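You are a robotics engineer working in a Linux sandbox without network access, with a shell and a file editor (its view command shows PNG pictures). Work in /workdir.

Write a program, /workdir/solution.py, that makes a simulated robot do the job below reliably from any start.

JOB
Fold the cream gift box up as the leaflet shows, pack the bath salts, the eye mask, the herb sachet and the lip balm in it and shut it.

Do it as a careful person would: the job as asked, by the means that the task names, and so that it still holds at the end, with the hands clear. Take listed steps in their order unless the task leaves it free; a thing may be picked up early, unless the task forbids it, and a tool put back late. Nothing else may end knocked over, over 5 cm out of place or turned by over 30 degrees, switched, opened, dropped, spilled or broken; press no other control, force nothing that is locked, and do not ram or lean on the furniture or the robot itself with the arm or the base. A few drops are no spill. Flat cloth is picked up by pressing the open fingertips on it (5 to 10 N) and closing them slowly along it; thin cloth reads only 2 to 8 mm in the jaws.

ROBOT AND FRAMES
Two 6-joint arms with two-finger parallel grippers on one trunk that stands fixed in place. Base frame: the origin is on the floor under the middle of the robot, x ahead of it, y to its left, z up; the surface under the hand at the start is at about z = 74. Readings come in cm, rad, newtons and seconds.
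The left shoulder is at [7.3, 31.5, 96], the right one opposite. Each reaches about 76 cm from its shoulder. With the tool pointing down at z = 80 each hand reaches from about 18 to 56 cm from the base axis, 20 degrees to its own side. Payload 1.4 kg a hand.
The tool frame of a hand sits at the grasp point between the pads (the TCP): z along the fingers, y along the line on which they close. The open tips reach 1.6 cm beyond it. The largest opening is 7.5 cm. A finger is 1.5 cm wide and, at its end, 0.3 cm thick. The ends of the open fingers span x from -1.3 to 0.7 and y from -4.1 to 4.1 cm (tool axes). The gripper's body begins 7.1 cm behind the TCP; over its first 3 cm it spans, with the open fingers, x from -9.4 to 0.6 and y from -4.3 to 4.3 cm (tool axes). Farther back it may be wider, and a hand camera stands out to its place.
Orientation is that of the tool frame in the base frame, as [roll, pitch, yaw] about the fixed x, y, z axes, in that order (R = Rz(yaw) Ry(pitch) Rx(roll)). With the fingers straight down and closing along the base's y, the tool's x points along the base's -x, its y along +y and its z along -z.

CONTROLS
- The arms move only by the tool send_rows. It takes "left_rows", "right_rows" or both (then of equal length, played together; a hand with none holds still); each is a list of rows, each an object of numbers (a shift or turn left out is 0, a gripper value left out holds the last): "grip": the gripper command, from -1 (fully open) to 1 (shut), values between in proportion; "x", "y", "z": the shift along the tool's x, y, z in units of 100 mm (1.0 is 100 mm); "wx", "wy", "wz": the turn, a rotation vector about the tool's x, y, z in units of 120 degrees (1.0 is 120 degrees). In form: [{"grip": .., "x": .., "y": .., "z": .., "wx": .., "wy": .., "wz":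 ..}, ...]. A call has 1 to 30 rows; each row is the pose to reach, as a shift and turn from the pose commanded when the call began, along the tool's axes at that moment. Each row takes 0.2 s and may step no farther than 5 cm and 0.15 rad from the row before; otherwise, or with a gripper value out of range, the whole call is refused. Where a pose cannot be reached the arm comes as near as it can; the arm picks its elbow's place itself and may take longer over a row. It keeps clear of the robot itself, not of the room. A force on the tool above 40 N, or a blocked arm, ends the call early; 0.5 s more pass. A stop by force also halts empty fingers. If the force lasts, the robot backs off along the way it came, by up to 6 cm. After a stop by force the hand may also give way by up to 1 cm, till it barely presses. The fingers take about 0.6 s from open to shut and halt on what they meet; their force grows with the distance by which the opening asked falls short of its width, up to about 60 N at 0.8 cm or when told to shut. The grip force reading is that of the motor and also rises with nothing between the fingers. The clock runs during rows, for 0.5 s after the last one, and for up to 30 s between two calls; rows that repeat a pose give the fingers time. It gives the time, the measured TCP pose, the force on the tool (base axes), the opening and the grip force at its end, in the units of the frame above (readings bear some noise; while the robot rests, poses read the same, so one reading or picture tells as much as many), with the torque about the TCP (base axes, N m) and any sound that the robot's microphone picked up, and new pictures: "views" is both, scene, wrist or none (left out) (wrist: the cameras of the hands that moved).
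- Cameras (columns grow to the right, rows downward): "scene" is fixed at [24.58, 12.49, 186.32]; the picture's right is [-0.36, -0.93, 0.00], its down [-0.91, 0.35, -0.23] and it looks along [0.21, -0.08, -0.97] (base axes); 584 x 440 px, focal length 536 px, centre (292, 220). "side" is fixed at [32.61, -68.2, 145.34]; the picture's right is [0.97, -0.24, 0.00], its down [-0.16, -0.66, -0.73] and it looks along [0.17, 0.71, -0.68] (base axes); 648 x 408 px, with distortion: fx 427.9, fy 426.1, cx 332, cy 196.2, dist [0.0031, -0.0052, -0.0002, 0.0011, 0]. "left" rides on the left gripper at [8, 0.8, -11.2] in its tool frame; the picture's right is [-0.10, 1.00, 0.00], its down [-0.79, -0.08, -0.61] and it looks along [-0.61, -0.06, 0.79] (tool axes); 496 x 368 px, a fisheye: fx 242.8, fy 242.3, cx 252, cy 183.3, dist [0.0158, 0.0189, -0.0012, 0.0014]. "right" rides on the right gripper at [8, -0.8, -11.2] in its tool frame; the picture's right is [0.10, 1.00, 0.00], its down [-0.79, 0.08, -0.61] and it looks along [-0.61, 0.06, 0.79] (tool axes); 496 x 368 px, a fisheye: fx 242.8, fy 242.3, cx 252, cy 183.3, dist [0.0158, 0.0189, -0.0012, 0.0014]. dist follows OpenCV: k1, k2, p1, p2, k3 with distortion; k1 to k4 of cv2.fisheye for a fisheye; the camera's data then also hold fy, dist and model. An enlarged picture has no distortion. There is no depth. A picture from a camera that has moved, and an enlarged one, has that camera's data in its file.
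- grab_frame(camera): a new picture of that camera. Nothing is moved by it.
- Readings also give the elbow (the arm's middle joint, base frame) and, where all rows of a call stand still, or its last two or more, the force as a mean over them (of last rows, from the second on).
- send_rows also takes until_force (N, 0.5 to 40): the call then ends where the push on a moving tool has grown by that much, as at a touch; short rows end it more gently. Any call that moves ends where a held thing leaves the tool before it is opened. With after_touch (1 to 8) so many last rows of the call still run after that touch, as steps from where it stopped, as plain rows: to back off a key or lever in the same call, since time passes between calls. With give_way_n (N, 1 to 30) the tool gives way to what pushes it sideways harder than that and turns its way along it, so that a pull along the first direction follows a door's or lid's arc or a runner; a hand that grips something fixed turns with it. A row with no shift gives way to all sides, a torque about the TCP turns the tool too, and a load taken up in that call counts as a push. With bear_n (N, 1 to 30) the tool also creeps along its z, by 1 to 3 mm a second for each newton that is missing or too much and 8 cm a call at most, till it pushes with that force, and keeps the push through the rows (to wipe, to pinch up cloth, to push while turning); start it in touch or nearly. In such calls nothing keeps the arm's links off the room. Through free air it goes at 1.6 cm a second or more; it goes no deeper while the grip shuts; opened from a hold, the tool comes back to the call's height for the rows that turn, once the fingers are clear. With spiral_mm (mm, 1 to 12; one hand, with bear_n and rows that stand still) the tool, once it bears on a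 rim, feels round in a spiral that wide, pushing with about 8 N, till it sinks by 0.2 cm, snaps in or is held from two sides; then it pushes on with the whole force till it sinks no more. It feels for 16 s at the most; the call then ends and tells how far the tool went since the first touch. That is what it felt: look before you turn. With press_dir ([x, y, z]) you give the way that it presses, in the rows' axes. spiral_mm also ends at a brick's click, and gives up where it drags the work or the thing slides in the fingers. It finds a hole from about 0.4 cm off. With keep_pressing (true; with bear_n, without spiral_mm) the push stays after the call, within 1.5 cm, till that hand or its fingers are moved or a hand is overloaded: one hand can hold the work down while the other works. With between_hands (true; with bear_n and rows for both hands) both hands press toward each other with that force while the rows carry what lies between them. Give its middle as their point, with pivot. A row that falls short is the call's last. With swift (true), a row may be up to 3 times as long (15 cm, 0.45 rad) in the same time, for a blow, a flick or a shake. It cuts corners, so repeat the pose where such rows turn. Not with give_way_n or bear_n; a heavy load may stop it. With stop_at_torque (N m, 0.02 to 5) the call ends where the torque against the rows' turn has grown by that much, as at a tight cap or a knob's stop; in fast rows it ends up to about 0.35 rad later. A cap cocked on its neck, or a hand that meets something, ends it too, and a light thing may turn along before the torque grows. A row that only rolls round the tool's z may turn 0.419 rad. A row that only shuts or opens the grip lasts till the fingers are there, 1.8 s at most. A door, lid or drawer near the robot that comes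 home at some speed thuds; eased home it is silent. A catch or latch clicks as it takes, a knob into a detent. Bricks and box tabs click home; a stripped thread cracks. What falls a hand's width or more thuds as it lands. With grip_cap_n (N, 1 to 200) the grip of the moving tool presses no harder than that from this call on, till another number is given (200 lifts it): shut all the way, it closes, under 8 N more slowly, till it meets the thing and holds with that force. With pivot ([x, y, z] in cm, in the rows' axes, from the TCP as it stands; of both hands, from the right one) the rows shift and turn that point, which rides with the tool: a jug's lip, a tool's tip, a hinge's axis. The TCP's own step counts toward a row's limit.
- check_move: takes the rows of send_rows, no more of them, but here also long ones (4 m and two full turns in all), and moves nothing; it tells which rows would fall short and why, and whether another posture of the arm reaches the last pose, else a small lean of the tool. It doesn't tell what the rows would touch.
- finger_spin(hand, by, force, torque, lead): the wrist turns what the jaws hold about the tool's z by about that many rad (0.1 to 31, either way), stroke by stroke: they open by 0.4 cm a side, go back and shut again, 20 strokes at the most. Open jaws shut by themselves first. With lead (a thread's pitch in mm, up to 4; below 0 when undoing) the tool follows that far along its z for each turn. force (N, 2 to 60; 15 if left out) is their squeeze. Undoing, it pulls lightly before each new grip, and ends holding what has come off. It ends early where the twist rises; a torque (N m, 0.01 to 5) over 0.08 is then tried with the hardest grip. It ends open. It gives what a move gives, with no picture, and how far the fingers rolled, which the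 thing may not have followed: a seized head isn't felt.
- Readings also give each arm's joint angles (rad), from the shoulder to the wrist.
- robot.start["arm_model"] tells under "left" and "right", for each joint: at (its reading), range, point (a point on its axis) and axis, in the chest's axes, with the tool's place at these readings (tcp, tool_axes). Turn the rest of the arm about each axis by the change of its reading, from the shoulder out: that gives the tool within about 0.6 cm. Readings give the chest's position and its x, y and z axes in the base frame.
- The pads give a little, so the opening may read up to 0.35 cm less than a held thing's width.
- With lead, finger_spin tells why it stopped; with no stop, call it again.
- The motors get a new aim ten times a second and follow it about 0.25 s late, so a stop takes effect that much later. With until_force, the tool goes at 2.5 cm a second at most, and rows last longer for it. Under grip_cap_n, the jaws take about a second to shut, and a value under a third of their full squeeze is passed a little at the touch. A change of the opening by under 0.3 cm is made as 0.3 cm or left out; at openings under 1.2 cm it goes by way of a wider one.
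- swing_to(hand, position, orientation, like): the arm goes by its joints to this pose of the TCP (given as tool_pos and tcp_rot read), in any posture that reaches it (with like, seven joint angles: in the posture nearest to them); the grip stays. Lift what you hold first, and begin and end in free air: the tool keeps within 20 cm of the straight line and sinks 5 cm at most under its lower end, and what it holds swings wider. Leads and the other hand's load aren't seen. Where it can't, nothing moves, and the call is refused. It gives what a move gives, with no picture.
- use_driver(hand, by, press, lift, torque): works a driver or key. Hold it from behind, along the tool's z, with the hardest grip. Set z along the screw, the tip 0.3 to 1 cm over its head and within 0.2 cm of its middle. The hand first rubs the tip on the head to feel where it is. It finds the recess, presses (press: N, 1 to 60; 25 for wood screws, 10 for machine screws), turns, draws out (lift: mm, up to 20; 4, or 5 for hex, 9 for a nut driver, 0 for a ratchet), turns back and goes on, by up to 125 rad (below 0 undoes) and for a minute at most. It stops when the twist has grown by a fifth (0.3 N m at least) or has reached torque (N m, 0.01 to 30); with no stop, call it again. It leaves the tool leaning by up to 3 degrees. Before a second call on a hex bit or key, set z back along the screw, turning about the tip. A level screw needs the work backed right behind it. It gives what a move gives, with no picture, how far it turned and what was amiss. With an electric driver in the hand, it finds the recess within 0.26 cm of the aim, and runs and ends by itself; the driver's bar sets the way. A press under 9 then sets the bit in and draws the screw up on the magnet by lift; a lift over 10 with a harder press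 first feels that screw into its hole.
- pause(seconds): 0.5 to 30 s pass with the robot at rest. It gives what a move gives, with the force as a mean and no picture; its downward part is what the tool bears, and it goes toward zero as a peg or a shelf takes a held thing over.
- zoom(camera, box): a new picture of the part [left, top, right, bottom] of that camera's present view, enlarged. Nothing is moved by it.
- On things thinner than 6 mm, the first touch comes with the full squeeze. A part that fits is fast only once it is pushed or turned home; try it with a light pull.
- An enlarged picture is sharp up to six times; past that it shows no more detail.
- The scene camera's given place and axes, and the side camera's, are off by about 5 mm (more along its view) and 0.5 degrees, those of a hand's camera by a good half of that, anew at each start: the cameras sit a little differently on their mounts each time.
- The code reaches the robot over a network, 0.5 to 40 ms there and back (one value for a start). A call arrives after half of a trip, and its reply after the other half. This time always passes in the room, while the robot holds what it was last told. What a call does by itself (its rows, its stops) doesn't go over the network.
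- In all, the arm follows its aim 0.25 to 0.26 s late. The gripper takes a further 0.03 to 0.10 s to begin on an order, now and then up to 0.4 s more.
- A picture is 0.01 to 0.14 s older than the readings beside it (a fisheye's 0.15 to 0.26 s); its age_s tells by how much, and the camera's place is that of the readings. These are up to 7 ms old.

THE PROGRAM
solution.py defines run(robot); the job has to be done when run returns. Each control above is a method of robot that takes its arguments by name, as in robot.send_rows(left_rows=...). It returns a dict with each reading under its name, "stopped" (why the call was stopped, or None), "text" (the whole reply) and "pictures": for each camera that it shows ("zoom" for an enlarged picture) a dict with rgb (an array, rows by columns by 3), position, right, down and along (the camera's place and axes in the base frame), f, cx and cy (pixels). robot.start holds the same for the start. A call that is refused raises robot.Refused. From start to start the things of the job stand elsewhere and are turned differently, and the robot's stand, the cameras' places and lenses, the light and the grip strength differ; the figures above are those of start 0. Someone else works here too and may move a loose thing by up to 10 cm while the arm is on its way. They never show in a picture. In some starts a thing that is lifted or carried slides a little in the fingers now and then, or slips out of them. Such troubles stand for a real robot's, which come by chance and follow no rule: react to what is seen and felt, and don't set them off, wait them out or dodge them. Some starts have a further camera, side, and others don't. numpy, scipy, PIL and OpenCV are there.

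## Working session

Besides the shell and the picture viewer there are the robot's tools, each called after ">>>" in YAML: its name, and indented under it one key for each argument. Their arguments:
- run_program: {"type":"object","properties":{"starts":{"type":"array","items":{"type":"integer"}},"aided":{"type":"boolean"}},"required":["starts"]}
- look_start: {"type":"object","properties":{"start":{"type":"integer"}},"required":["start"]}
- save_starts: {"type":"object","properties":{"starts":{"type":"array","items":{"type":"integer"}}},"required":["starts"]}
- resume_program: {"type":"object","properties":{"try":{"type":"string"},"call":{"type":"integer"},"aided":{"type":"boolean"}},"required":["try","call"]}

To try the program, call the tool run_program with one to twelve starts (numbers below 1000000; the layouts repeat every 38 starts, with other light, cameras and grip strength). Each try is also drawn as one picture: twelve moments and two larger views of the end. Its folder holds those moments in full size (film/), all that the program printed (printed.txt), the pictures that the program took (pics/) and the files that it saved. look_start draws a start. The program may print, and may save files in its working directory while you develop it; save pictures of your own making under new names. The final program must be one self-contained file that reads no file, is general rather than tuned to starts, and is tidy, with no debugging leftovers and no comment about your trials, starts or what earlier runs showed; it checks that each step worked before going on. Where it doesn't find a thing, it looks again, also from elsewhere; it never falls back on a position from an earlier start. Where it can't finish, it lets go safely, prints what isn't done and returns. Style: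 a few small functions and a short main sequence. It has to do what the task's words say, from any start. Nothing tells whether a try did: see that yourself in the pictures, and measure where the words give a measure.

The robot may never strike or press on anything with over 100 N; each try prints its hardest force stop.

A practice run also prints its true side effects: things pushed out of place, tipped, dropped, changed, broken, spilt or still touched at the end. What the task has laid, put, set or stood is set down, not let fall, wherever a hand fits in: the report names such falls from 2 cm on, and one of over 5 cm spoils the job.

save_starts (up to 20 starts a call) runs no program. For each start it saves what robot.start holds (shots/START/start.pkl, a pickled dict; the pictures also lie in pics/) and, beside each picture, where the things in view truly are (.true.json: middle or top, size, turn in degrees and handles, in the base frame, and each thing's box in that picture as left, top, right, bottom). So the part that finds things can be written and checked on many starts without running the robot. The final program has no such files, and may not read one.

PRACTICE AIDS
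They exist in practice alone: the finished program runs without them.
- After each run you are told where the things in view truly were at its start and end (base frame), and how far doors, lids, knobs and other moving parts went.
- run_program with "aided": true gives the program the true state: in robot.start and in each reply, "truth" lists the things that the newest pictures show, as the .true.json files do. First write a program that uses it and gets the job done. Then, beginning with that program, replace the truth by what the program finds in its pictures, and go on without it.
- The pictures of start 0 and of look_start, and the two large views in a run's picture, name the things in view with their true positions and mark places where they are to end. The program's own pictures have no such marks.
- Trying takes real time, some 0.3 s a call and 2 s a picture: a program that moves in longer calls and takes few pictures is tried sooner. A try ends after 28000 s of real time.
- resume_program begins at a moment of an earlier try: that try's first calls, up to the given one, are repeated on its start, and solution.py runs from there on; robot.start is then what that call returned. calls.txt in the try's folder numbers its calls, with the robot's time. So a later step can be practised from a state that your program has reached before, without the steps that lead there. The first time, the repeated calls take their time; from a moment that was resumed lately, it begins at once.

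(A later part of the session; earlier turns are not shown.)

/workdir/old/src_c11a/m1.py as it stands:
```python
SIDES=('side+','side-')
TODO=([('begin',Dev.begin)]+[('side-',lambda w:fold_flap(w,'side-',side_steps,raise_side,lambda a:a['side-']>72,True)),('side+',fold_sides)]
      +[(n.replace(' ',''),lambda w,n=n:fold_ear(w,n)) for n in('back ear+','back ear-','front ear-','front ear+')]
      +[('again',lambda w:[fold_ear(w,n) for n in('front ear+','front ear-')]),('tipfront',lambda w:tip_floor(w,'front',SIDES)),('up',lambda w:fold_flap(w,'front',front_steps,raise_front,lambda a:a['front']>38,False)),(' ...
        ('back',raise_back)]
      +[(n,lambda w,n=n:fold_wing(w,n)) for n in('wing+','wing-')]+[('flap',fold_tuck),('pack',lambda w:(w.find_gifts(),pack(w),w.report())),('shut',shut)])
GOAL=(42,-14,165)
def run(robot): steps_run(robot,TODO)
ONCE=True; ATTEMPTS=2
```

```bash
cd /workdir; cat src/pack.py src/place.py; cat src/m1.py
```

```text
# ---------------------------------------------------------------- packing

BERTHS = list(product((-3.7, 3.7), (-2.7, 3.6)))
INSIDE = np.array([[-8.5, -7.05], [8.5, 7.4]])
GIFT_GRIP = 8.0
CARRY_HEIGHT = TABLE + 9.0
GRASPS = [((pitch / 35) ** 2 + (roll / 8) ** 2, (camera, pitch, roll))
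          for camera, pitch, roll in product((1, -1), (0, 15, 30, 42, -15), (0, 9, -9))]


def grasp(camera, pitch, roll):
    """The hand's pose in a gift's own frame, with the jaws across its width."""
    R = turn(UP, 90 - 90 * camera) @ turn([1, 0, 0], roll) @ turn([0, 1, 0], pitch) @ frame(-UP, [1, 0, 0])
    return rigid(R, R @ [0.5, 0, 0.5])


def berth_pose(name, berth, way, pitch, roll):
    """A gift in the box; it may be set down on one edge first."""
    R = turn(UP, way) @ turn([1, 0, 0], roll) @ turn([0, 1, 0], pitch)
    return rigid(R, [*berth, CARD + np.abs(R[2]) @ GIFTS[name].size / 2])


def reach_cost(work, arm, pose, width):
    """For fingers that go down among the gifts."""
    if joint_margin(arm.hand, pose) < 0.06:
        return np.inf
    return awkward(work, arm.hand, joints_for(arm.hand, shifted(pose, 3.5 * UP)), width, work.panels({}))[0]


def plan_packing(work, name, berth):
    """The cost, the arm, its grasp and the gift's pose in the box."""
    width, options = GIFTS[name].size[1], []
    for arm, (cost, option) in product(work.arms, GRASPS):
        cost += reach_cost(work, arm, placed(work.gifts[name]) @ grasp(*option), OPEN)
        options += [(cost + (pitch / 10) ** 2 + (roll / 15) ** 2, (arm, grasp(*option), berth_pose(name, berth, way, pitch, roll)))
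                    for way, pitch, roll in product((0, 180), (0, -10, 10), (0, -12, 12)) if cost < UNFIT]

    def cost(option, budget):
        pose = option[2] @ option[1]
        return stroke_cost(work, option[0], [Step(pose, width + 1, {}), Step(shifted(pose, 7 * UP), width + 1, {})], ("floor",))[0]

    best, lowest = cheapest(options, cost)
    return (lowest, *(best or (None,) * 3))


def next_gift(work, names):
    """The plan for the first of these gifts; the berths are shared out so that the others get in, too."""
    free = [berth for berth in BERTHS if berth not in work.packed.values()]
    plans = {pair: plan_packing(work, *pair) for pair in product(names, free)}
    berths = min(permutations(free), key=lambda berths: sum(min(plans[pair][0], 20 + 10 * (pair[0] == names[0])) for pair in zip(names, berths)))
    return (*plans[names[0], berths[0]], names[0], berths[0])


def grasp_cost(work, place):
    return min(cost + reach_cost(work, arm, placed(place) @ grasp(*option), OPEN) for arm, (cost, option) in product(work.arms, GRASPS))


def draw_nearer(work, name):
    """Takes a far gift by its ends and brings it along the board to where a hand can grip its sides."""
    def cost(option, budget):
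        return max(reach_cost(work, option[0], placed(place) @ option[1], OPEN) for place in (here, there))

    here = work.gifts[name]
    there = min((np.array([*carry(work.board, [0, y, 0])[:2], *here[2:]]) for y in range(-11, 12, 2)),
                key=lambda place: grasp_cost(work, place) + abs(np.linalg.norm(place - here) - 6) / 8)
    best, lowest = cheapest([((pitch / 35) ** 2 + (roll / 8) ** 2 + abs(y), (arm, rigid(turn(UP, 90), [0, y, 0.1]) @ grasp(camera, pitch, roll)))
                             for arm, camera, pitch, roll, y in product(work.arms, (1, -1), (15, 30, 42, 51, -20, -33), (0, 7, -7), (0, 1, -1))], cost)
    if lowest > UNFIT:
        raise Trouble(f"the {name} is out of reach")
    arm, held = best
    if pick(work, arm, name, held, GIFTS[name].size[0]):
        lower(arm, placed(there) @ held, 3.5)
        work.gifts[name] = there


def pick(work, arm, name, held, width):
    """Comes over a gift, following it if it has been moved, and takes it up. Tells whether it is in the hand."""
    park(work, arm.partner)
    for _ in range(3):
        if reach_cost(work, arm, placed(work.gifts[name]) @ held, OPEN) > UNFIT:
            return False
        travel(work, arm, shifted(placed(work.gifts[name]) @ held, 3.5 * UP), min(width + 2.6, OPEN))
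        if see_gift(work, hand_view(work, arm), name) < 1.5:
            break
    else:
        return False
    pose = placed(work.gifts[name]) @ held
    arm.move(shifted(pose, 2.5 * UP), pace=1.0)
    arm.settle(0.12)
    arm.move(pose, pace=0.6)
    arm.settle(0.25)
    arm.grip(0, hold=4, grip_cap_n=GIFT_GRIP)
    gripped = abs(arm.width - width) < 0.6
    if not gripped:
        arm.grip(OPEN)
    arm.shift(3.5 * UP, pace=1.2)
    return gripped and abs(arm.width - width) < 0.6


def lower(arm, pose, height):
    """Comes down from that height, sets a gift down, lets go of it and rises again."""
    arm.move(shifted(pose, height * UP), shifted(pose, 3 * UP), pace=1.0)
    arm.settle(0.15)
    arm.move(shifted(pose, 0.8 * UP), pace=0.5)
    arm.settle(0.15)
    arm.move(pose, pace=0.4, push=-1.5 * UP, hold=1)
    arm.press(0 * UP)
    arm.grip(min(arm.width + 1.6, OPEN), hold=1, grip_cap_n=200)
    arm.shift(height * UP, pace=1.2)


def put_in(work, arm, name, held, target):
    """Carries a gift into the box, following the box if it has been moved."""
    arm.move(arm.goal @ rigid(np.eye(3), (CARRY_HEIGHT - arm.goal[2, 3]) / arm.goal[2, 2] * UP), pace=1.5)
    for _ in range(3):
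        travel(work, arm, at_height(work.belief.box @ target @ held, CARRY_HEIGHT))
        view = hand_view(work, arm)
        if arm.width < GIFTS[name].size[1] - 0.7:
            return
        if locate(work, [box_view(work), view]) < 2:
            return lower(arm, work.belief.box @ target @ find_in_hand(view, name, held), 7.5)
    raise Trouble("the box doesn't stay in its place")


def pack_gift(work, arm, held, target, name):
    """If the gift can't be taken to the box, it is put back."""
    if pick(work, arm, name, held, GIFTS[name].size[1]):
        try:
            put_in(work, arm, name, held, target)
        except Trouble:
            travel(work, arm, shifted(placed(work.gifts[name]) @ held, 5 * UP))
            lower(arm, placed(work.gifts[name]) @ held, 5.0)
        view = hand_view(work, arm)
        locate(work, [box_view(work), view])
        see_gift(work, view, name)


def room_beside(work, name):
    """The least gap between a gift and the box's walls; negative if it isn't within them."""
    corners = carry(inverse(work.belief.box) @ placed(work.gifts[name]), CORNERS * GIFTS[name].size)[:, :2]
    return min((corners - INSIDE[0]).min(), (INSIDE[1] - corners).min())


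def pack(work):
    let_go(work)
    for attempt in range(14):
        left = [name for name in GIFTS if name not in work.packed]
        near = [name for name in left if grasp_cost(work, work.gifts[name]) < 2.5]
        if not left:
            return
        if not near:
            draw_nearer(work, min(left, key=lambda name: work.gifts[name][0]))
            continue
        arm, held, target, name, berth = with_room(work, FOR_PACKING, lambda: next_gift(work, near))
        pack_gift(work, arm, held, target, name)
        if room_beside(work, name) > -0.5:
            work.packed[name] = berth
    raise Trouble("the gifts don't get into the box")


# ---------------------------------------------------------------- shutting

TUCK_GRIP = 30.0
FRONT = ("front", "top", "inner", "front ear+", "front ear-")


def lid_step(option, back, lid, flap, roll, width, load=0.0):
    """The jaws straddle the lid's far end and the tuck flap, with one finger behind the lid."""
    spot, camera, pitch = option
    angles, rolled = {"back": back, "lid": lid, "flap": flap}, turn([1, 0, 0], roll)
    panel = folded(angles)["lid"]
    tip = carry(panel, [spot, 27.6, 0]) - np.interp(back + lid, (105, 158), (4.4, 3.5)) * turn([1, 0, 0], max(roll, back + lid - 90)) @ UP
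    R = rolled @ turn([0, 1, 0], pitch) @ frame(-UP, [camera, 0, 0])
    return Step(rigid(R, tip - rolled[:, 1] * width / 2), width, angles, panel[:3, :3], load)


def lowering_steps(now, option):
    back, lid, flap = now["back"], now["lid"], now["flap"]
    stops = [stop for stop in ((55, 43, flap, -15, OPEN, 1), (79, 51, flap, 0, 7.0, 1.5), (88, 70, flap, 13, 6.0, 3)) if stop[0] + stop[1] > back + lid + 5]
    steps = [lid_step(option, *row) for row in stages((back, lid, flap, -20, OPEN, 0), *stops, by=4)]
    return [steps[0]._replace(pose=shifted(steps[0].pose, by)) for by in ([0, 3.5, 6], [0, 1.5, 0])] + steps


def tucking_steps(option, width):
    return [lid_step(option, 90, *row) for row in ((81, 112, 26, width, 4), (85, 95, 17, 4.6, 5), (90, 90, 0, 4.6, 8))]


def choose_stop(work, arm, steps, others):
    """Shut fingers before the front wall, leaning away from it; the box would slide off otherwise."""
    options = [((pitch / 30) ** 2 + abs(spot - steps[0].pose[0, 3]) / 3 + roll / 100,
                rigid(turn([1, 0, 0], roll) @ turn([0, 1, 0], pitch) @ frame(-UP, [camera, 0, 0]), [spot, -8.5, 3.3]))
               for spot, camera, roll, pitch in product((0, -2, 2), (1, -1), (35, 45, 57), (0, -20, 20, -35, 35))]
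    return cheapest(options, lambda pose, _: stroke_cost(work, arm, [Step(pose, 0.0, {})], FRONT, others)[0])


def tuck_in(work, arm, option):
    """The jaws pinch the tuck flap under, steer it behind the front wall, and press the lid home."""
    if np.linalg.norm(arm.lack) > 1.8:
        raise Trouble("the lid catches on the walls")
    arm.grip(0, hold=4, grip_cap_n=TUCK_GRIP)
    work.note(arm, tucking_steps(option, 3)[0], np.array([arm.width]))
    if not 1.0 < arm.width < 4.0:
        raise Trouble("the jaws miss the tuck flap")
    first, *rest = tucking_steps(option, arm.width)
    sweep(work, arm, [first])
    if arm.lack[2] < -1.6:
        raise Trouble("the tuck flap catches on the front wall")
    sweep(work, arm, rest)
    arm.press(work.turned([0, -5, -11]))
    work.robot.pause(seconds=CREEP)
    work.note(arm, rest[-1], np.array([arm.width]))
    arm.follow([arm.wanted] * 3)
    arm.shift(7 * UP)


def shut(work):
    def keys(option):
        return tucking_steps(option, 3.0)[::2] + lowering_steps(work.belief.angles, option)[::4]

    options = [((pitch / 25) ** 2 + abs(spot) / 10, (spot, camera, pitch)) for spot, camera, pitch in product((0, -2, 2), (1, -1), (0, 12, -12, 24, -24))]
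    arm, option, stop = with_room(work, FOR_SHUTTING, lambda: share_out(work, options, keys, ("lid", "flap", *FRONT), choose_stop))
    stand_back(work, arm)
    travel(work, arm.partner, work.belief.box @ shifted(stop, [0, -1.5, 0]), 0)
    aim(work, arm.partner)
    arm.partner.move(work.belief.box @ stop, pace=0.5)
    travel(work, arm, work.belief.box @ lowering_steps(work.belief.angles, option)[0].pose, OPEN)
    aim(work, arm)
    steps = lowering_steps(work.belief.angles, option)
    arm.move(*[work.belief.box @ step.pose for step in steps[:2]], pace=1.2)
    work.expected = {"back": 87, "lid": 94, "flap": 85}
    sweep(work, arm, steps[2:])
    tuck_in(work, arm, option)
    withdraw(work)
    look(work)
    if work.belief.angles["back"] + work.belief.angles["lid"] < 168:
        raise Trouble("the lid doesn't stay shut")


# ---------------------------------------------------------------- putting the box where the hands have room

EASY = 4.0          # a plan that costs less is good enough
DRAG_FORCE = 8.0


@contextmanager
def supposing(work, place):
    """Lets the box stand elsewhere, in thought."""
    index, real = work.belief.index["box"], work.belief["box"]
    work.belief.x[index] = place
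    yield
    work.belief.x[index] = real


def clearance(work, points, place):
    """The least by which the card is clear of things and of the trunk, and its middle behind the table's edge."""
    points = carry(placed(place), points)
    return min(gap_between(np.pad(points, ((0, 0), (0, 1))), work.things) - 1.5, points[:, 0].min() - TRUNK_FRONT - 1.5,
               points[:, 0].mean() - work.edge - 3, place[0] - work.edge - 4)


def walls_up(work):
    return [name for name in ("side+", "side-") if work.belief.angles[name] > 60]


def free_places(work, liked):
    """Places to which the box can be slid, those near the one liked or its mirror image first. A flat blank keeps its turn."""
    here, points, places = work.belief["box"], work.card(), []
    for more, (x, y, yaw) in ((0, liked), (5, (liked[0], -liked[1], 180 - liked[2]))):
        turns = np.radians(yaw + np.arange(-45, 46, 15)) if walls_up(work) else here[3:]
        for ahead, aside, turned in product(max(-3, work.edge + 4.2 - x) + np.arange(0, 19, 3), range(-24, 13, 4), turns):
            cost = more + np.hypot(ahead, aside / 2) + 8 * (1 - np.cos(turned - np.radians(yaw))) ** 0.5
            places.append((cost, x + ahead, y + aside, here[2], here[3] + (turned - here[3] + np.pi) % (2 * np.pi) - np.pi))
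    least = min(clearance(work, points, here) - 0.3, 0)
    return (place for place in np.array(sorted(places))[:, 1:] if clearance(work, points, place) > 0
            and all(clearance(work, points, on_way) > least for on_way in np.linspace(here, place, 12)))


def holds(work):
    """Ways to take hold of the box, with their cost: jaws on a side wall, or else a finger on the floor."""
    now = work.belief.angles
    if walls_up(work):
        return [(abs(spot) / 20 + (slant / 30) ** 2, wall_hold(name, 86, spot, slant, camera))
                for name, spot, slant, camera in product(walls_up(work), (0, -3, 3), (0, -20, 20), (1, -1))]
    return [((tilt / 50) ** 2 + np.hypot(*spot) / 30, Step(rigid(lean(way, tilt, way + camera), [*spot, CARD]), 0.0, now, -np.eye(3), DRAG_FORCE))
            for spot, way, tilt, camera in product(((0, 0), (0, -5), (0, 5), (5, 0)), range(0, 360, 45), (8, 25), (0, 90, -90))]


def slide(work, place):
    """Slides the box towards a place, as far as one hand can with one hold."""
    here, gripped = work.belief["box"], bool(walls_up(work))

    def cost(option, budget):
        arm, step, part = option
        total = 0.0
        for at in np.linspace(here + part * (place - here), here, 4):
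            with supposing(work, at):
                total = max(total, stroke_cost(work, arm, [step, drawn_back(step)], PANELS)[0])
            if total > min(budget, UNFIT):
                return np.inf
        return total

    best, _ = cheapest([(so_far + 6 * (1 - part), (arm, step, part)) for so_far, step in holds(work)
                        for arm in work.arms for part in (1.0, 0.6, 0.3)], cost)
    if not best:
        raise Trouble("no hand can move the box")
    arm, step, part = best
    park(work, arm.partner)
    travel(work, arm, work.belief.box @ drawn_back(step).pose, 3.5 * gripped)
    aim(work, arm)
    here = work.belief["box"]
    arm.move(work.belief.box @ step.pose, pace=1.0)
    push = np.zeros(3) if gripped else DRAG_FORCE * (0.5 * unit((place - here)[:3] * [1, 1, 0]) - UP)
    arm.grip(0, hold=1) if gripped else arm.press(push * UP)
    held, start = inverse(work.belief.box) @ arm.goal, arm.pose
    arm.follow([arm.wanted] * 2, push=push)
    arm.move(*[placed(at) @ held for at in np.linspace(here, here + part * (place - here), 9)[1:]], pace=1.2, push=push, hold=2)
    end = arm.goal[:3, 3] + start[:3, 3] - carry(work.belief.box, held[:3, 3])
    for _ in range(2):
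        arm.shift(np.clip(end - arm.pose[:3, 3], -1.5, 1.5) * [1, 1, 0], pace=0.5, push=push)
    box = arm.pose @ inverse(start) @ work.belief.box
    turned = rotvec(box[:3, :3] @ work.belief.box[:3, :3].T)[2] * gripped
    work.belief.assume("box", [*box[:2, 3], here[2], here[3] + turned], [1.0, 1.0, 0.05, 0.06])
    arm.grip(3.0, hold=1) if gripped else arm.follow([arm.wanted] * 3)
    arm.move(arm.goal @ rigid(np.eye(3), -4 * UP), pace=1.5)
    look(work, arm)
    return part == 1


def bring(work, place):
    let_go(work)
    for attempt in range(5):
        if slide(work, place):
            return
    raise Trouble("the box doesn't get to its place")


def with_room(work, liked, plan):
    """plan() gives a cost and what is to be done; if that is too awkward where the box stands, the box is moved first."""
    for attempt in range(4):
        cost, *found = plan()
        if cost < EASY * (1 + attempt) and cost < UNFIT:
            return found
        let_go(work)
        tried = []
        for place in islice(free_places(work, liked), 60):
            with supposing(work, place):
                tried.append((plan()[0], place))
            if tried[-1][0] < 0.75 * EASY + len(tried) / 15:
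                break
        lowest, place = min(tried, key=lambda pair: pair[0], default=(np.inf, None))
        if lowest < min(cost - 1, UNFIT):
            bring(work, place)
        elif cost < UNFIT:
            return plan()[1:]
    raise Trouble("the hands find no room for it")
TODO=[('survey',survey),('ready',get_ready),('sides',fold_sides),('ears',fold_ears),('up',fold_front),('front',roll_front),('back',fold_back),('lid',fold_lid),('pack',pack),('shut',shut)]
def run(robot): steps_run(robot,TODO)
```

```bash
cd /workdir; cat src/arm.py src/body.py src/model.py src/dev.py; cat tools/mk.py tools/n.py
```

```text
# ---------------------------------------------------------------- moving the soft arms

STIFFNESS = np.array([80.0, 80.0, 80.0, 20.0, 10.0, 10.0]) * 100      # N cm for a radian
FLEX = 0.08                                                           # unread give, as a share of the read one
DRAG_UP = np.array([5.0, 13.0, 12.0, 10.0, 9.0, 7.0]) / 1000          # how far a moving joint trails its aim
DRAG_DOWN = np.array([5.0, 20.0, 12.0, 12.0, 9.0, 7.0]) / 1000
OPEN = 7.5


class Trouble(Exception):
    pass


def in_short_steps(last, steps):
    """The same aims and openings, with more in between where a row would be too long."""
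    short = []
    for aim, width in steps:
        far, angle = apart(last, aim)
        n = int(max(far / 4.6, angle / 0.145)) + 1
        short, last = short + [(between(last, aim, k / n), width) for k in range(1, n + 1)], aim
    return short


class Arm:
    """Moves a hand through true poses, allowing for its joints' offsets, friction and softness."""

    def __init__(self, robot, hand, belief):
        self.robot, self.hand, self.belief, self.partner, self.clicks = robot, hand, belief, None, 0
        self.read(robot.start)
        self.rest(self.read_pose)

    def read(self, reply):
        R = Rotation.from_euler("xyz", reply[self.hand + "_tcp_rot"]).as_matrix()
        self.read_pose = rigid(R, reply[self.hand + "_tool_pos"] + TIP * R[:, 2])
        self.width, self.force = reply[self.hand + "_width"], np.array(reply[self.hand + "_force"])
        self.clicks += reply.get("heard", "").count("click")

    def rest(self, aim):
        """Starts afresh from where the hand is."""
        self.aim, self.lead, self.push = aim, np.zeros(6), np.zeros(6)
        self.wanted = self.q

    def relax(self):
        """After a call that ended early the robot's aim isn't known; this sets it to where the hand is."""
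        self.rest(self.read_pose)
        R = self.aim[:3, :3]
        with suppress(self.robot.Refused):
            self.read(self.robot.swing_to(hand=self.hand, position=(self.aim[:3, 3] - TIP * R[:, 2]).tolist(),
                                          orientation=Rotation.from_matrix(R).as_euler("xyz").tolist()))

    def resume(self, reply):
        """A stop of the other arm has taken this one's push off, too."""
        self.read(reply)
        aim, self.aim = self.aim, self.read_pose
        if np.any(self.push):
            self.play([(between(self.aim, aim, part), None) for part in (0.4, 0.7, 1.0)])
        else:
            self.rest(self.aim)

    @property
    def q(self):
        q = joints_for(self.hand, self.read_pose)
        return q - FLEX * (joints_for(self.hand, self.aim) - q - self.lead)

    def true_pose(self, q):
        return forward(self.hand, q + self.belief[self.hand])[0]

    @property
    def pose(self):
        return self.true_pose(self.q)

    @property
    def goal(self):
        return self.true_pose(self.wanted)

    @property
    def lack(self):
        return self.goal[:3, 3] - self.pose[:3, 3]

    def joints(self, pose):
        return joints_for(self.hand, pose) - self.belief[self.hand]

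    def line(self, *poses, pace=2.5):
        """Joint readings along straight lines through the poses, pace cm a row."""
        path, start = [], self.goal
        for pose in poses:
            far, angle = apart(start, pose)
            n = int(max(far / pace, angle / min(0.11, 0.07 * pace))) + 1
            path += [self.joints(between(start, pose, k / n)) for k in range(1, n + 1)]
            start = pose
        return path

    def script(self, path, push=(0, 0, 0), width=None, hold=0):
        """Aims and openings that play a path while the push on the fingertips (N) goes over to the one given."""
        if np.any((path < JOINT_LOW - 0.03) | (path > JOINT_HIGH + 0.03)):
            raise Trouble(f"the {self.hand} arm can't reach that far")
        aims, pushes = [], np.linspace(self.push, np.pad(push, (0, 6 - len(push))), len(path) + 1)[1:]
        for q, force in zip(path, pushes):
            self.lead = np.clip(self.lead + 6 * (q - self.wanted), np.minimum(self.lead, -DRAG_DOWN),
                                np.maximum(self.lead, DRAG_UP))
            self.wanted, self.push = q, force
            q = q + self.lead + force @ jacobian(self.hand, q) * (1 + FLEX) / STIFFNESS
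            aims.append(forward(self.hand, np.clip(q, JOINT_LOW + 0.01, JOINT_HIGH - 0.01))[0])
        widths = [None] * len(aims) if width is None else np.linspace(*np.resize(width, 2), len(aims) + 1)[1:]
        steps = list(zip(aims, widths))
        return steps + steps[-1:] * hold

    def row(self, aim, width):
        to_tcp = rigid(np.eye(3), -TIP * UP)
        step = inverse(self.aim @ to_tcp) @ aim @ to_tcp
        numbers = [*step[:3, 3] / 10, *np.degrees(rotvec(step[:3, :3])) / 120]
        row = dict(zip(("x", "y", "z", "wx", "wy", "wz"), map(float, numbers)))
        return row if width is None else {**row, "grip": float(1 - 2 * width / OPEN)}

    def play(self, steps, **options):
        """Sends such a script. Where card that slides between the jaws has ended a call, the rest is sent anew."""
        slips = 0
        while steps:
            steps = in_short_steps(self.aim, steps)
            part, steps = steps[:30], steps[30:]
            reply = self.robot.send_rows(**{self.hand + "_rows": [self.row(*step) for step in part]}, **options)
            self.read(reply)
            why = reply["stopped"] or next((why for key, why in reply.items() if "out of reach" in key), None)
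            if reply["stopped"]:
                self.partner.resume(reply)
            if not why:
                self.aim = part[-1][0]
            elif "left the tool" in why and slips < 5:
                done = re.search(r"row (\d+)", why)
                self.aim, steps, slips = self.read_pose, part[int(done[1]) - 1 if done else 0:] + steps, slips + 1
            else:
                missed = np.linalg.norm(self.goal[:3, 3] - self.true_pose(joints_for(self.hand, self.read_pose))[:3, 3])
                self.relax()
                if missed > 1.5:
                    raise Trouble(f"a move was stopped: {why}")
                return

    def follow(self, path, push=(0, 0, 0), width=None, hold=0, **options):
        self.play(self.script(path, push, width, hold), **options)

    def move(self, *poses, pace=2.5, **options):
        self.follow(self.line(*poses, pace=pace), **options)

    def shift(self, by, **options):
        self.move(shifted(self.goal, by), **options)

    def settle(self, within=0.1):
        """In free air: takes up what the hand still lacks of its goal."""
        for _ in range(3):
            if np.linalg.norm(self.lack) < within:
                break
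            goal, self.wanted = self.wanted, self.q
            self.lead = np.clip(joints_for(self.hand, self.aim) - self.wanted, -2 * DRAG_DOWN, 2 * DRAG_UP)
            self.follow([goal])

    def grip(self, width, **options):
        self.follow([self.wanted], push=self.push, width=width, **options)

    def press(self, force):
        """Pushes with that force (N) from where the fingertips are."""
        self.wanted, force = self.q, np.pad(force, (0, 6 - len(force)))
        self.lead = np.clip(6 * (force @ jacobian(self.hand, self.wanted)) / STIFFNESS, -DRAG_DOWN, DRAG_UP) * 0.5
        self.follow([self.wanted] * (2 + int(np.linalg.norm(force) / 3)), push=force)


# ---------------------------------------------------------------- keeping clear; bulk is told as balls: x, y, z, radius

def beads(a, b, count):
    return np.linspace(a, b, count).tolist()


FINGER = np.array(beads([0.2, 0.3, -1.6, 0.4], [-1.6, 0.3, -1.6, 0.4], 3)
                  + beads([0.0, 0.5, -3.0, 0.6], [-2.8, 0.5, -3.0, 0.6], 3)
                  + beads([-0.3, 0.9, -4.8, 0.9], [-4.2, 0.9, -4.8, 0.9], 4)
                  + beads([-0.6, 1.2, -7.0, 1.3], [-8.2, 1.2, -7.2, 1.3], 5))
PALM = np.array([[x, y, -9.8, 1.9] for x in (-1.2, -4.4, -7.6) for y in (-2.7, 0, 2.7)]
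                + beads([-4.4, 0, -13.0, 3.5], [-4.4, 0, -16.0, 3.5], 2)
                + beads([0.5, 0, -13.0, 1.2], [5.5, 0, -13.2, 1.2], 3) + [[8.6, 0, -13.6, 2.2]])
UNFIT = 12.0
LINKS = 10          # how many of an arm's balls lie behind its wrist
TRUNK_FRONT, TRUNK_TOP = 15.8, 86.0
PANEL_GAPS = np.array([cv2.distanceTransform(1 - mask, cv2.DIST_L2, 5) / 10 for mask in PANEL_MASKS])


def hand_balls(pose, width):
    finger = FINGER + [0, width / 2, 0, 0]
    balls = np.vstack([finger, finger * [1, -1, 1, 1], PALM])
    return np.column_stack([carry(pose, balls[:, :3]), balls[:, 3]])


def arm_balls(hand, q, width):
    """The fingers first, then the rest of the hand, then the links up to the shoulder."""
    pose, (_, shoulder, elbow, fore, wrist, _), axes = forward(hand, q)
    links = [[*wrist, 4.0], [*(wrist + 5.0 * SIDE[hand] * axes[4]), 4.6], *beads([*fore, 4.8], [*(elbow + 3 * UP), 6.4], 6),
             *beads([*elbow, 5.0], [*shoulder, 5.0], 5)[1:]]
    return np.vstack([hand_balls(pose, width), links])


def gap_between(a, b):
    return (cdist(a[:, :3], b[:, :3]) - a[:, 3:] - b[:, 3]).min(initial=np.inf)


def gaps_to_ledge(balls, facing, front, top):
    """For the table or the trunk, whose front faces along x (1) or against it (-1)."""
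    return np.hypot(np.maximum(facing * (balls[:, 0] - front), 0), np.maximum(balls[:, 2] - top, 0)) - balls[:, 3]


def gaps_to_panels(balls, poses):
    local = (balls[:, :3] - poses[:, None, :3, 3]) @ poses[:, :3, :3]
    cell = np.clip((local[..., :2] + 35) * 10, 0, 699).astype(int)
    beside = PANEL_GAPS[np.arange(len(poses))[:, None] % len(PANELS), cell[..., 1], cell[..., 0]] + np.maximum(local[..., 1] - 35, 0)
    return np.hypot(beside, np.maximum(np.abs(local[..., 2] - CARD / 2) - CARD / 2, 0)) - balls[:, 3]


def penalty(gap, least, enough):
    """Nothing with room enough, 1 at the least gap, and soon more than UNFIT below that."""
    short = max(0.0, (enough - gap) / (enough - least))
    return short ** 2 + 100 * max(0.0, short - 1)


def cheapest(options, cost):
    """Of (cost so far, option) pairs, the one that is cheapest with its further cost(option, budget); and that sum."""
    best, lowest = None, np.inf
    for so_far, option in sorted(options, key=lambda pair: pair[0]):
        if so_far >= lowest:
            break
        total = so_far + cost(option, lowest - so_far)
        if total < lowest:
            best, lowest = option, total
    return best, lowest


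# ---------------------------------------------------------------- the box
# Box frame (cm): origin under the middle of the floor, x to its right side, y to the lid, z up.

TABLE = 74.0
CARD = 0.3


def mirrored(half):
    return half + [(-x, y) for x, y in reversed(half)]


def box_panels():
    """name: (parent, a point of the crease, the way out from the crease, outline in the flat blank)"""
    panels = {
        "floor": (None, (0, 0), (0, 0), mirrored([(8.65, -7.91), (8.65, 7.91)])),
        "front": ("floor", (0, -7.91), (0, -1), mirrored([(8.62, -7.91), (8.77, -8.4), (8.77, -12.81)])),
        "top": ("front", (0, -12.81), (0, -1), mirrored([(8.33, -12.81), (8.33, -13.5)])),
        "inner": ("top", (0, -13.5), (0, -1), mirrored([(8.32, -13.5), (8.03, -18.08), (6.5, -18.08), (6.2, -18.38),
                                                       (3.22, -18.38), (2.95, -18.08)])),
        "back": ("floor", (0, 7.91), (0, 1), mirrored([(8.6, 7.91), (8.6, 12.81)])),
        "lid": ("back", (0, 12.81), (0, 1), mirrored([(8.22, 12.81), (8.22, 27.6)])),
        "flap": ("lid", (0, 27.6), (0, 1), mirrored([(7.68, 27.6), (6.5, 31.62)])),
    }
    for s, tag in ((1, "+"), (-1, "-")):
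        for name, parent, at, out, outline in (
            ("side", "floor", (8.65, 0), (1, 0), [(8.65, -7.57), (13.5, -7.57), (13.5, 7.57), (8.65, 7.57)]),
            ("front ear", "side" + tag, (0, -7.57), (0, -1),
             [(8.95, -7.57), (8.95, -13.45), (12.28, -13.45), (13.3, -11.43), (13.3, -7.57)]),
            ("back ear", "side" + tag, (0, 7.57), (0, 1),
             [(8.95, 7.57), (13.28, 7.57), (13.28, 11.2), (12.26, 13.17), (8.95, 13.17)]),
            ("wing", "lid", (8.2, 0), (1, 0), [(8.2, 13.44), (8.95, 13.6), (9.75, 14.12), (10.6, 15.05), (11.4, 16.25),
                                               (12.22, 17.88), (12.22, 25.25), (8.2, 26.86)]),
        ):
            panels[name + tag] = (parent, (s * at[0], at[1]), (s * out[0], out[1]), [(s * x, y) for x, y in outline])
    return panels


PANELS = box_panels()
SLOTS = [[(s * 2.9, -7.45), (s * 6.55, -7.45), (s * 6.55, -6.96), (s * 2.9, -6.96)] for s in (1, -1)]


BOARD = np.array([13.0, 30.0, 1.2])         # the gifts lie in a row along it
Gift = namedtuple("Gift", "size hue")
GIFTS = {"bath salts": Gift((6.6, 4.4, 2.0), 149), "eye mask": Gift((7.0, 4.2, 1.8), 192),
         "herb sachet": Gift((6.4, 4.4, 1.8), 256), "lip balm": Gift((6.2, 3.0, 2.0), 336)}


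def folded(angles):
    """For each panel, the map from the flat blank to the box frame at these crease angles (degrees)."""
    maps = {"floor": np.eye(4)}
    for name, (parent, at, out, _) in PANELS.items():
        if parent:
            R = rotation(np.radians(angles.get(name, 0.0)) * np.array([out[1], -out[0], 0]))
            pivot = np.array([*at, CARD / 2])
            maps[name] = maps[parent] @ rigid(R, pivot - R @ pivot)
    return maps


import copy, pickle, base64, time, os
ONCE=False
np.set_printoptions(precision=2,suppress=True,linewidth=170)
SHORT={'right side':'side+','left side':'side-','right front ear':'front ear+','left front ear':'front ear-','right back ear':'back ear+','left back ear':'back ear-','front wall':'front','wall top':'top','inner wall':'inner','back wall':'back','lid':'lid','right lid wing':'wing+','left lid wing':'wing-','lid flap':'flap'}
import builtins
def print(*a,**k):
    if STATE!='dry': builtins.print(*a,file=open('notes.txt','a'))
    if STATE=='dry' or not str(a[0]).startswith('  '): builtins.print(*a,**k)
class Spy:
    def __init__(s,robot): s.r=robot; s.start=robot.start; s.T={}; s.n=0; s.log=[]; s.Refused=robot.Refused; s.clock=0; s.note(robot.start)
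    def note(s,r):
        s.now={t['name']:t for t in r.get('truth',[])}; s.T.update(s.now); s.clock=r.get('clock',s.clock); s.last=r
        if 'cream gift box lid' in s.now and 'cream gift box back wall' not in s.now and 'cream gift box back wall' in s.T:
            b=s.T['cream gift box']; p=turn(UP,-b['yaw'])@(np.array(s.now['cream gift box lid']['pivot'])-b['centre']); s.T['cream gift box back wall']=dict(s.T['cream gift box back wall'],now=np.degrees(np.arctan2(p[2]-.05,p[1]-7.91)))
        for k,v in r.items():
            if any(w in k for w in('sound','heard','micro','click','thud','out of reach')) or k=='stopped' and v: print('  !!',s.n,k,v)
        if re.search('click|thud|crack',r.get('text','')): print('  !! text',s.n,[l for l in r['text'].split('\n') if re.search('click|thud|crack',l)])
        s.log.append({'n':s.n,**{k:v for k,v in r.items() if k not in('pictures','text')}})
    def __getattr__(s,name):
        def f(**kw):
            r=getattr(s.r,name)(**kw); s.n+=1; s.note(r); return r
        return f
    def angles(s,T=None): return {SHORT[n[15:]]:t['now'] for n,t in (T or s.now).items() if 'now' in t and n[15:] in SHORT}
def brief(d): return ' '.join(f"{k.replace(' ear','E').replace('front','f').replace('back','b').replace('side','s')}={v:.0f}" for k,v in d.items() if abs(v)>.5)
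def true_edge(start):
    t=next(t for t in start['truth'] if t['name']=='cream gift box'); return EDGES[min(EDGES,key=lambda k:np.hypot(k[0]-t['centre'][0],k[1]-t['centre'][1]))]
class Dev(Work):
    verbose=True
    def __init__(s,robot):
        Work.__init__(s,Spy(robot)); s.views=[]; s.marks={}; s.t0=time.time()
        if STATE and STATE!='dry':
            d=pickle.loads(base64.b64decode(STATE)); s.belief.x,s.belief.P,s.robot.n,s.robot.T=d['x'],d['P'],d['n'],d['T']
            for a,v in zip(s.arms,d['arms']): a.__dict__.update(v)
            s.__dict__.update(d['more']); s.holder=next((a for a in s.arms if a.hand==d['holder']),None)
    def state(s):
        more={k:copy.copy(v) for k,v in s.__dict__.items() if k in('edge','gifts','board','packed','things','tints','expected')}; more['scene']={k:v for k,v in s.scene.items() if k!='rgb'}
        return dict(holder=s.holder and s.holder.hand,x=s.belief.x.copy(),P=s.belief.P.copy(),n=s.robot.n,T=dict(s.robot.T),arms=[{k:v for k,v in a.__dict__.items() if k not in('robot','belief','partner')} for a in s.arms],more=more)
    def errors(s,names=()):
        t=s.robot.T.get('cream gift box')
        if not t: return brief(s.belief.angles)
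        A=s.robot.angles(s.robot.T); B=s.belief.angles; e=s.belief['box'][:2]-t['centre'][:2]
        return f"off {e[0]:.1f} {e[1]:.1f} {(np.degrees(s.belief['box'][3])-t['yaw']+180)%360-180:.1f} "+' '.join(f"{brief({k:1})[:-2]}={B[k]:.0f}({A[k]:.0f})" for k in A if k in names or abs(A[k]-B[k])>4)
    def mark(s,name):
        s.marks[name]=s.state(); s.save()
        print(f'== {name} {s.robot.n} t={s.robot.clock:.0f}'); print('  ==',f'real {time.time()-s.t0:.0f} cpu {time.process_time():.0f}',s.belief['box'][[0,1,3]]*[1,1,57.3],s.errors(),'|',brief(s.robot.angles(s.robot.T)))
    def save(s): pickle.dump(dict(log=s.robot.log,marks=s.marks,views=s.views,joints=JOINTS),open('log.pkl','wb'))
    def local(s,a): return carry(inverse(s.belief.box),a.pose[:3,3])
    def note(s,arm,step,force):
        if s.verbose:
            A=s.robot.angles(); print('    ',s.robot.n,' '.join(f"{v:.0f}>{A.get(k,np.nan):.0f}" for k,v in step.angles.items()),*([f"| s {A.get('side+',np.nan):.0f} {A.get('side-',np.nan):.0f} e {A.get('front ear+',np.nan):.0f} {A.get('front ear-',np.nan):.0f} w {arm.width}"] if 'inner' in step.angles else []),s.local(arm),'lack',s.belief.box[:3,:3].T@arm.lack,'F',force.round(1))
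    def true_gift(s,name): t=s.robot.T.get(name,dict(centre=[0,0,0],yaw=0)); return np.array([*t['centre'],np.radians(t['yaw'])])
def after(name,report):
    f=globals()[name]
    def g(*a,**k): r=f(*a,**k); report(r,*a); return r
    globals()[name]=g
W=None; SHARES=[]
after('seen',lambda v,w,pic,arm=None:w.views.append(dict(w.state(),hand=arm and arm.hand,pic={k:v for k,v in pic.items() if k!='rgb'},jpg=None if STATE=='dry' else cv2.imencode('.jpg',pic['rgb'],[cv2.IMWRITE_JPEG_QUALITY,93,cv2.IMWRITE_JPEG_SAMPLING_FACTOR,cv2.IMWRITE_JPEG_SAMPLING_FACTOR_444])[1])))
after('fit_box',lambda r,v:SHARES.append(round(float(r),2)))
_locate=locate
def locate(w,views):
    arm=views[-1].arm; was=arm and w.local(arm); SHARES.clear(); r=_locate(w,views); print('  locate',w.robot.n,SHARES,f'moved {r:.1f}',*([arm.hand,w.local(arm)-was] if arm else []),w.errors()); return r
_look=look
def look(w,arm=None): e=w.expected; _look(w,arm); print('  look',w.robot.n,'expected',brief(e),'|',w.errors(e))
after('find_gift',lambda r,v,name,g:W and print('  gift',W.robot.n,name,v.name,f'{v.area:.2f}',r if r is None else (r-W.true_gift(name)+[0,0,0,np.pi/2])%[1e9,1e9,1e9,np.pi]*[0,0,0,57.3]+[*(r-W.true_gift(name))[:3],-90]))
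after('find_in_hand',lambda r,v,name,held:W and print('  in hand',name,'seen',r[:3,3],r[:3,2],'planned',held[:3,3],held[:3,2],'true',(inverse(placed(W.true_gift(name)))@v.arm.pose)[:3,3],W.robot.T.get(name,{}).get('tilt')))
def true_box(w): t=w.robot.T.get('cream gift box',dict(centre=[0,0],yaw=0)); return placed([*t['centre'][:2],74,np.radians(t['yaw'])])
after('room_beside',lambda r,w,name:print('  room',name,f'{r:.1f}',carry(inverse(w.belief.box),w.gifts[name][:3]),'true',carry(inverse(true_box(w)),w.true_gift(name)[:3]),w.robot.T.get(name,{}).get('tilt')))


_share=share_out
def share_out(*a):
    t=time.time(); c,*p=_share(*a)
    if c<UNFIT: print(f'  plan {c:.1f} at',a[0].belief['box'][[0,1,3]]*[1,1,57.3],p[0].hand,p[1],'pin',*(['stay'] if p[2] is None else [p[2][:2,3],(-p[2][:3,2]).round(2),p[2][:3,0].round(1)]),f'{time.time()-t:.1f}s')
    return c,*p
_slide=slide
def slide(work,place):
    r=_slide(work,place); print('  slid',r,place*[1,1,1,57.3],work.belief['box']*[1,1,1,57.3]); return r
def steps_run(robot,todo):
    global W
    W=w=Dev(robot); names=[n for n,_ in todo]
    try:
        for name,f in todo[names.index(FROM)+1 if FROM else 0:]:
            (f(w) if ONCE else persist(w,f)); w.mark(name)
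            if name==UNTIL: break
    except Trouble as e: print('TROUBLE',e); w.mark('trouble')
    finally: w.save()


def explain(work,hand,q,width,others=()):
    B=arm_balls(hand,q,width); g=gaps_to_panels(B,work.panels({})); k=np.unravel_index(g.argmin(),g.shape)
    return f"margin {np.minimum(q-JOINT_LOW,JOINT_HIGH-q)} panel {list(PANELS)[k[0]]} ball {k[1]} {g.min():.1f} table {(B[:,2]-B[:,3]-TABLE).min():.1f} things {gap_between(B,work.things):.1f} trunk {gaps_to_ledge(B[:-LINKS],1,TRUNK_FRONT,TRUNK_TOP).min():.1f} other {[round(gap_between(B[:-4],o),1) for o in others]}"
_travel=travel
def travel(work,arm,pose,*a):
    try: _travel(work,arm,pose,*a)
    except Trouble as e:
        if 'clear way' in str(e):
            for T in(arm.goal,pose): print('   ',T[:3,3],explain(work,arm.hand,joints_for(arm.hand,T),arm.width,[bulk(arm.partner)]))
        raise

_play=Arm.play; JOINTS=[]
def play(a,steps,**o):
    before=joints_for(a.hand,a.read_pose); _play(a,steps,**o)
    JOINTS.append((a.robot.n,a.hand,before,joints_for(a.hand,a.read_pose),joints_for(a.hand,a.aim),a.wanted,a.lead,a.push,a.force))
Arm.play=play
EDGES={(47.1, -4.6): 29.6, (46.4, -1.6): 24.6, (36.0, -15.1): 23.8, (48.0, -33.9): 28.6, (52.8, -7.5): 32.8, (42.6, -17.1): 23.8, (40.0, -19.8): 23.4, (51.0, -16.0): 29.2, (29.3, -6.5): 13.6, (49.5, -14.8): 26.4, (42.8, -19.5): 14.4, (33.0, -10.9): 18.2, (45.4, -19.2): 29.4, (43.2, -8.8): 29.6, (35.9, -18.1): 19.8, (41.4, -5.6): 14.2, (45.7, -14.6): 34.0, (38.4, -18.6): 24.2, (46.5, -20.7): 34.0, (48.1, -12.8): 27.8, (42.8, -7.9): 26.8, (43.5, -28.6): 27.2, (43.4, -2.5): 27.8, (53.4, -23.9): 33.8, (53.6, -25.0): 38.4, (38.9, -16.5): 19.0, (51.0, -20.1): 33.6, (35.2, -18.2): 19.6, (47.2, -3.9): 28.8, (35.6, -18.7): 22.2, (47.5, -8.5): 24.8, (52.5, -17.9): 29.0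, (41.0, -9.7): 24.4, (45.6, -23.3): 29.0, (43.6, -20.2): 23.6, (42.0, -22.7): 23.8, (46.5, -4.2): 33.4, (34.3, -6.1): 19.6}
"""mk.py main.py [until] [run from]"""
import sys,glob,pickle,base64,py_compile,os
mods=os.environ.get('MODS','kin model cam est see arm body plan watch fold place pack').split()
a=sys.argv[1:]+[None]*4
src=''.join(open(f'/workdir/src/{m}.py').read() for m in mods)+open('/workdir/src/dev.py').read()+'\n'+open('/workdir/src/'+a[0]).read()
state=None
if a[2]:
    r=a[2].split(':'); d=sorted(glob.glob('/workdir/runs/%03d_'%int(r[0])+('start'+r[1] if r[1:] else '*')))[0]; m=pickle.load(open(d+'/log.pkl','rb'))['marks'][a[3]]
    state=base64.b64encode(pickle.dumps(m)); print(os.path.basename(d),'call',m['n'])
open('/workdir/solution.py','w').write(src+f'\nUNTIL={a[1]!r}\nFROM={a[3]!r}\nSTATE={state!r}\n'); py_compile.compile('/workdir/solution.py',doraise=True)
"""n.py RUN START FROM TO : compact notes between calls"""
import sys,re,glob
d=glob.glob('/workdir/runs/%03d_start%s'%(int(sys.argv[1]),sys.argv[2]))[0]; a,b=map(int,sys.argv[3:5]); n=0
for l in open(d+'/notes.txt'):
    m=re.match(r' +(?:locate|look|gift|!! text|!!)? *(\d+) ',l) or re.match(r'== \S+ (\d+)',l)
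    if m: n=int(m[1])
    if a<=n<=b and (len(sys.argv)<6 or re.search(sys.argv[5],l)):
        l=re.sub(r'-?\d+\.\d\d+',lambda m:'%.1f'%float(m[0]),l) if 'locate' not in l else l
        l=re.sub(r'\[ +','[',re.sub(r' +\]',']',re.sub(r' +',' ',l.strip()))); l=re.sub(r'(\d)\.(?=[ \]])',r'\1',l); print(re.sub(r'\b0\.(\d)',r'.\1',l).replace('lack ','').replace(' F ',' ')[:190])
```

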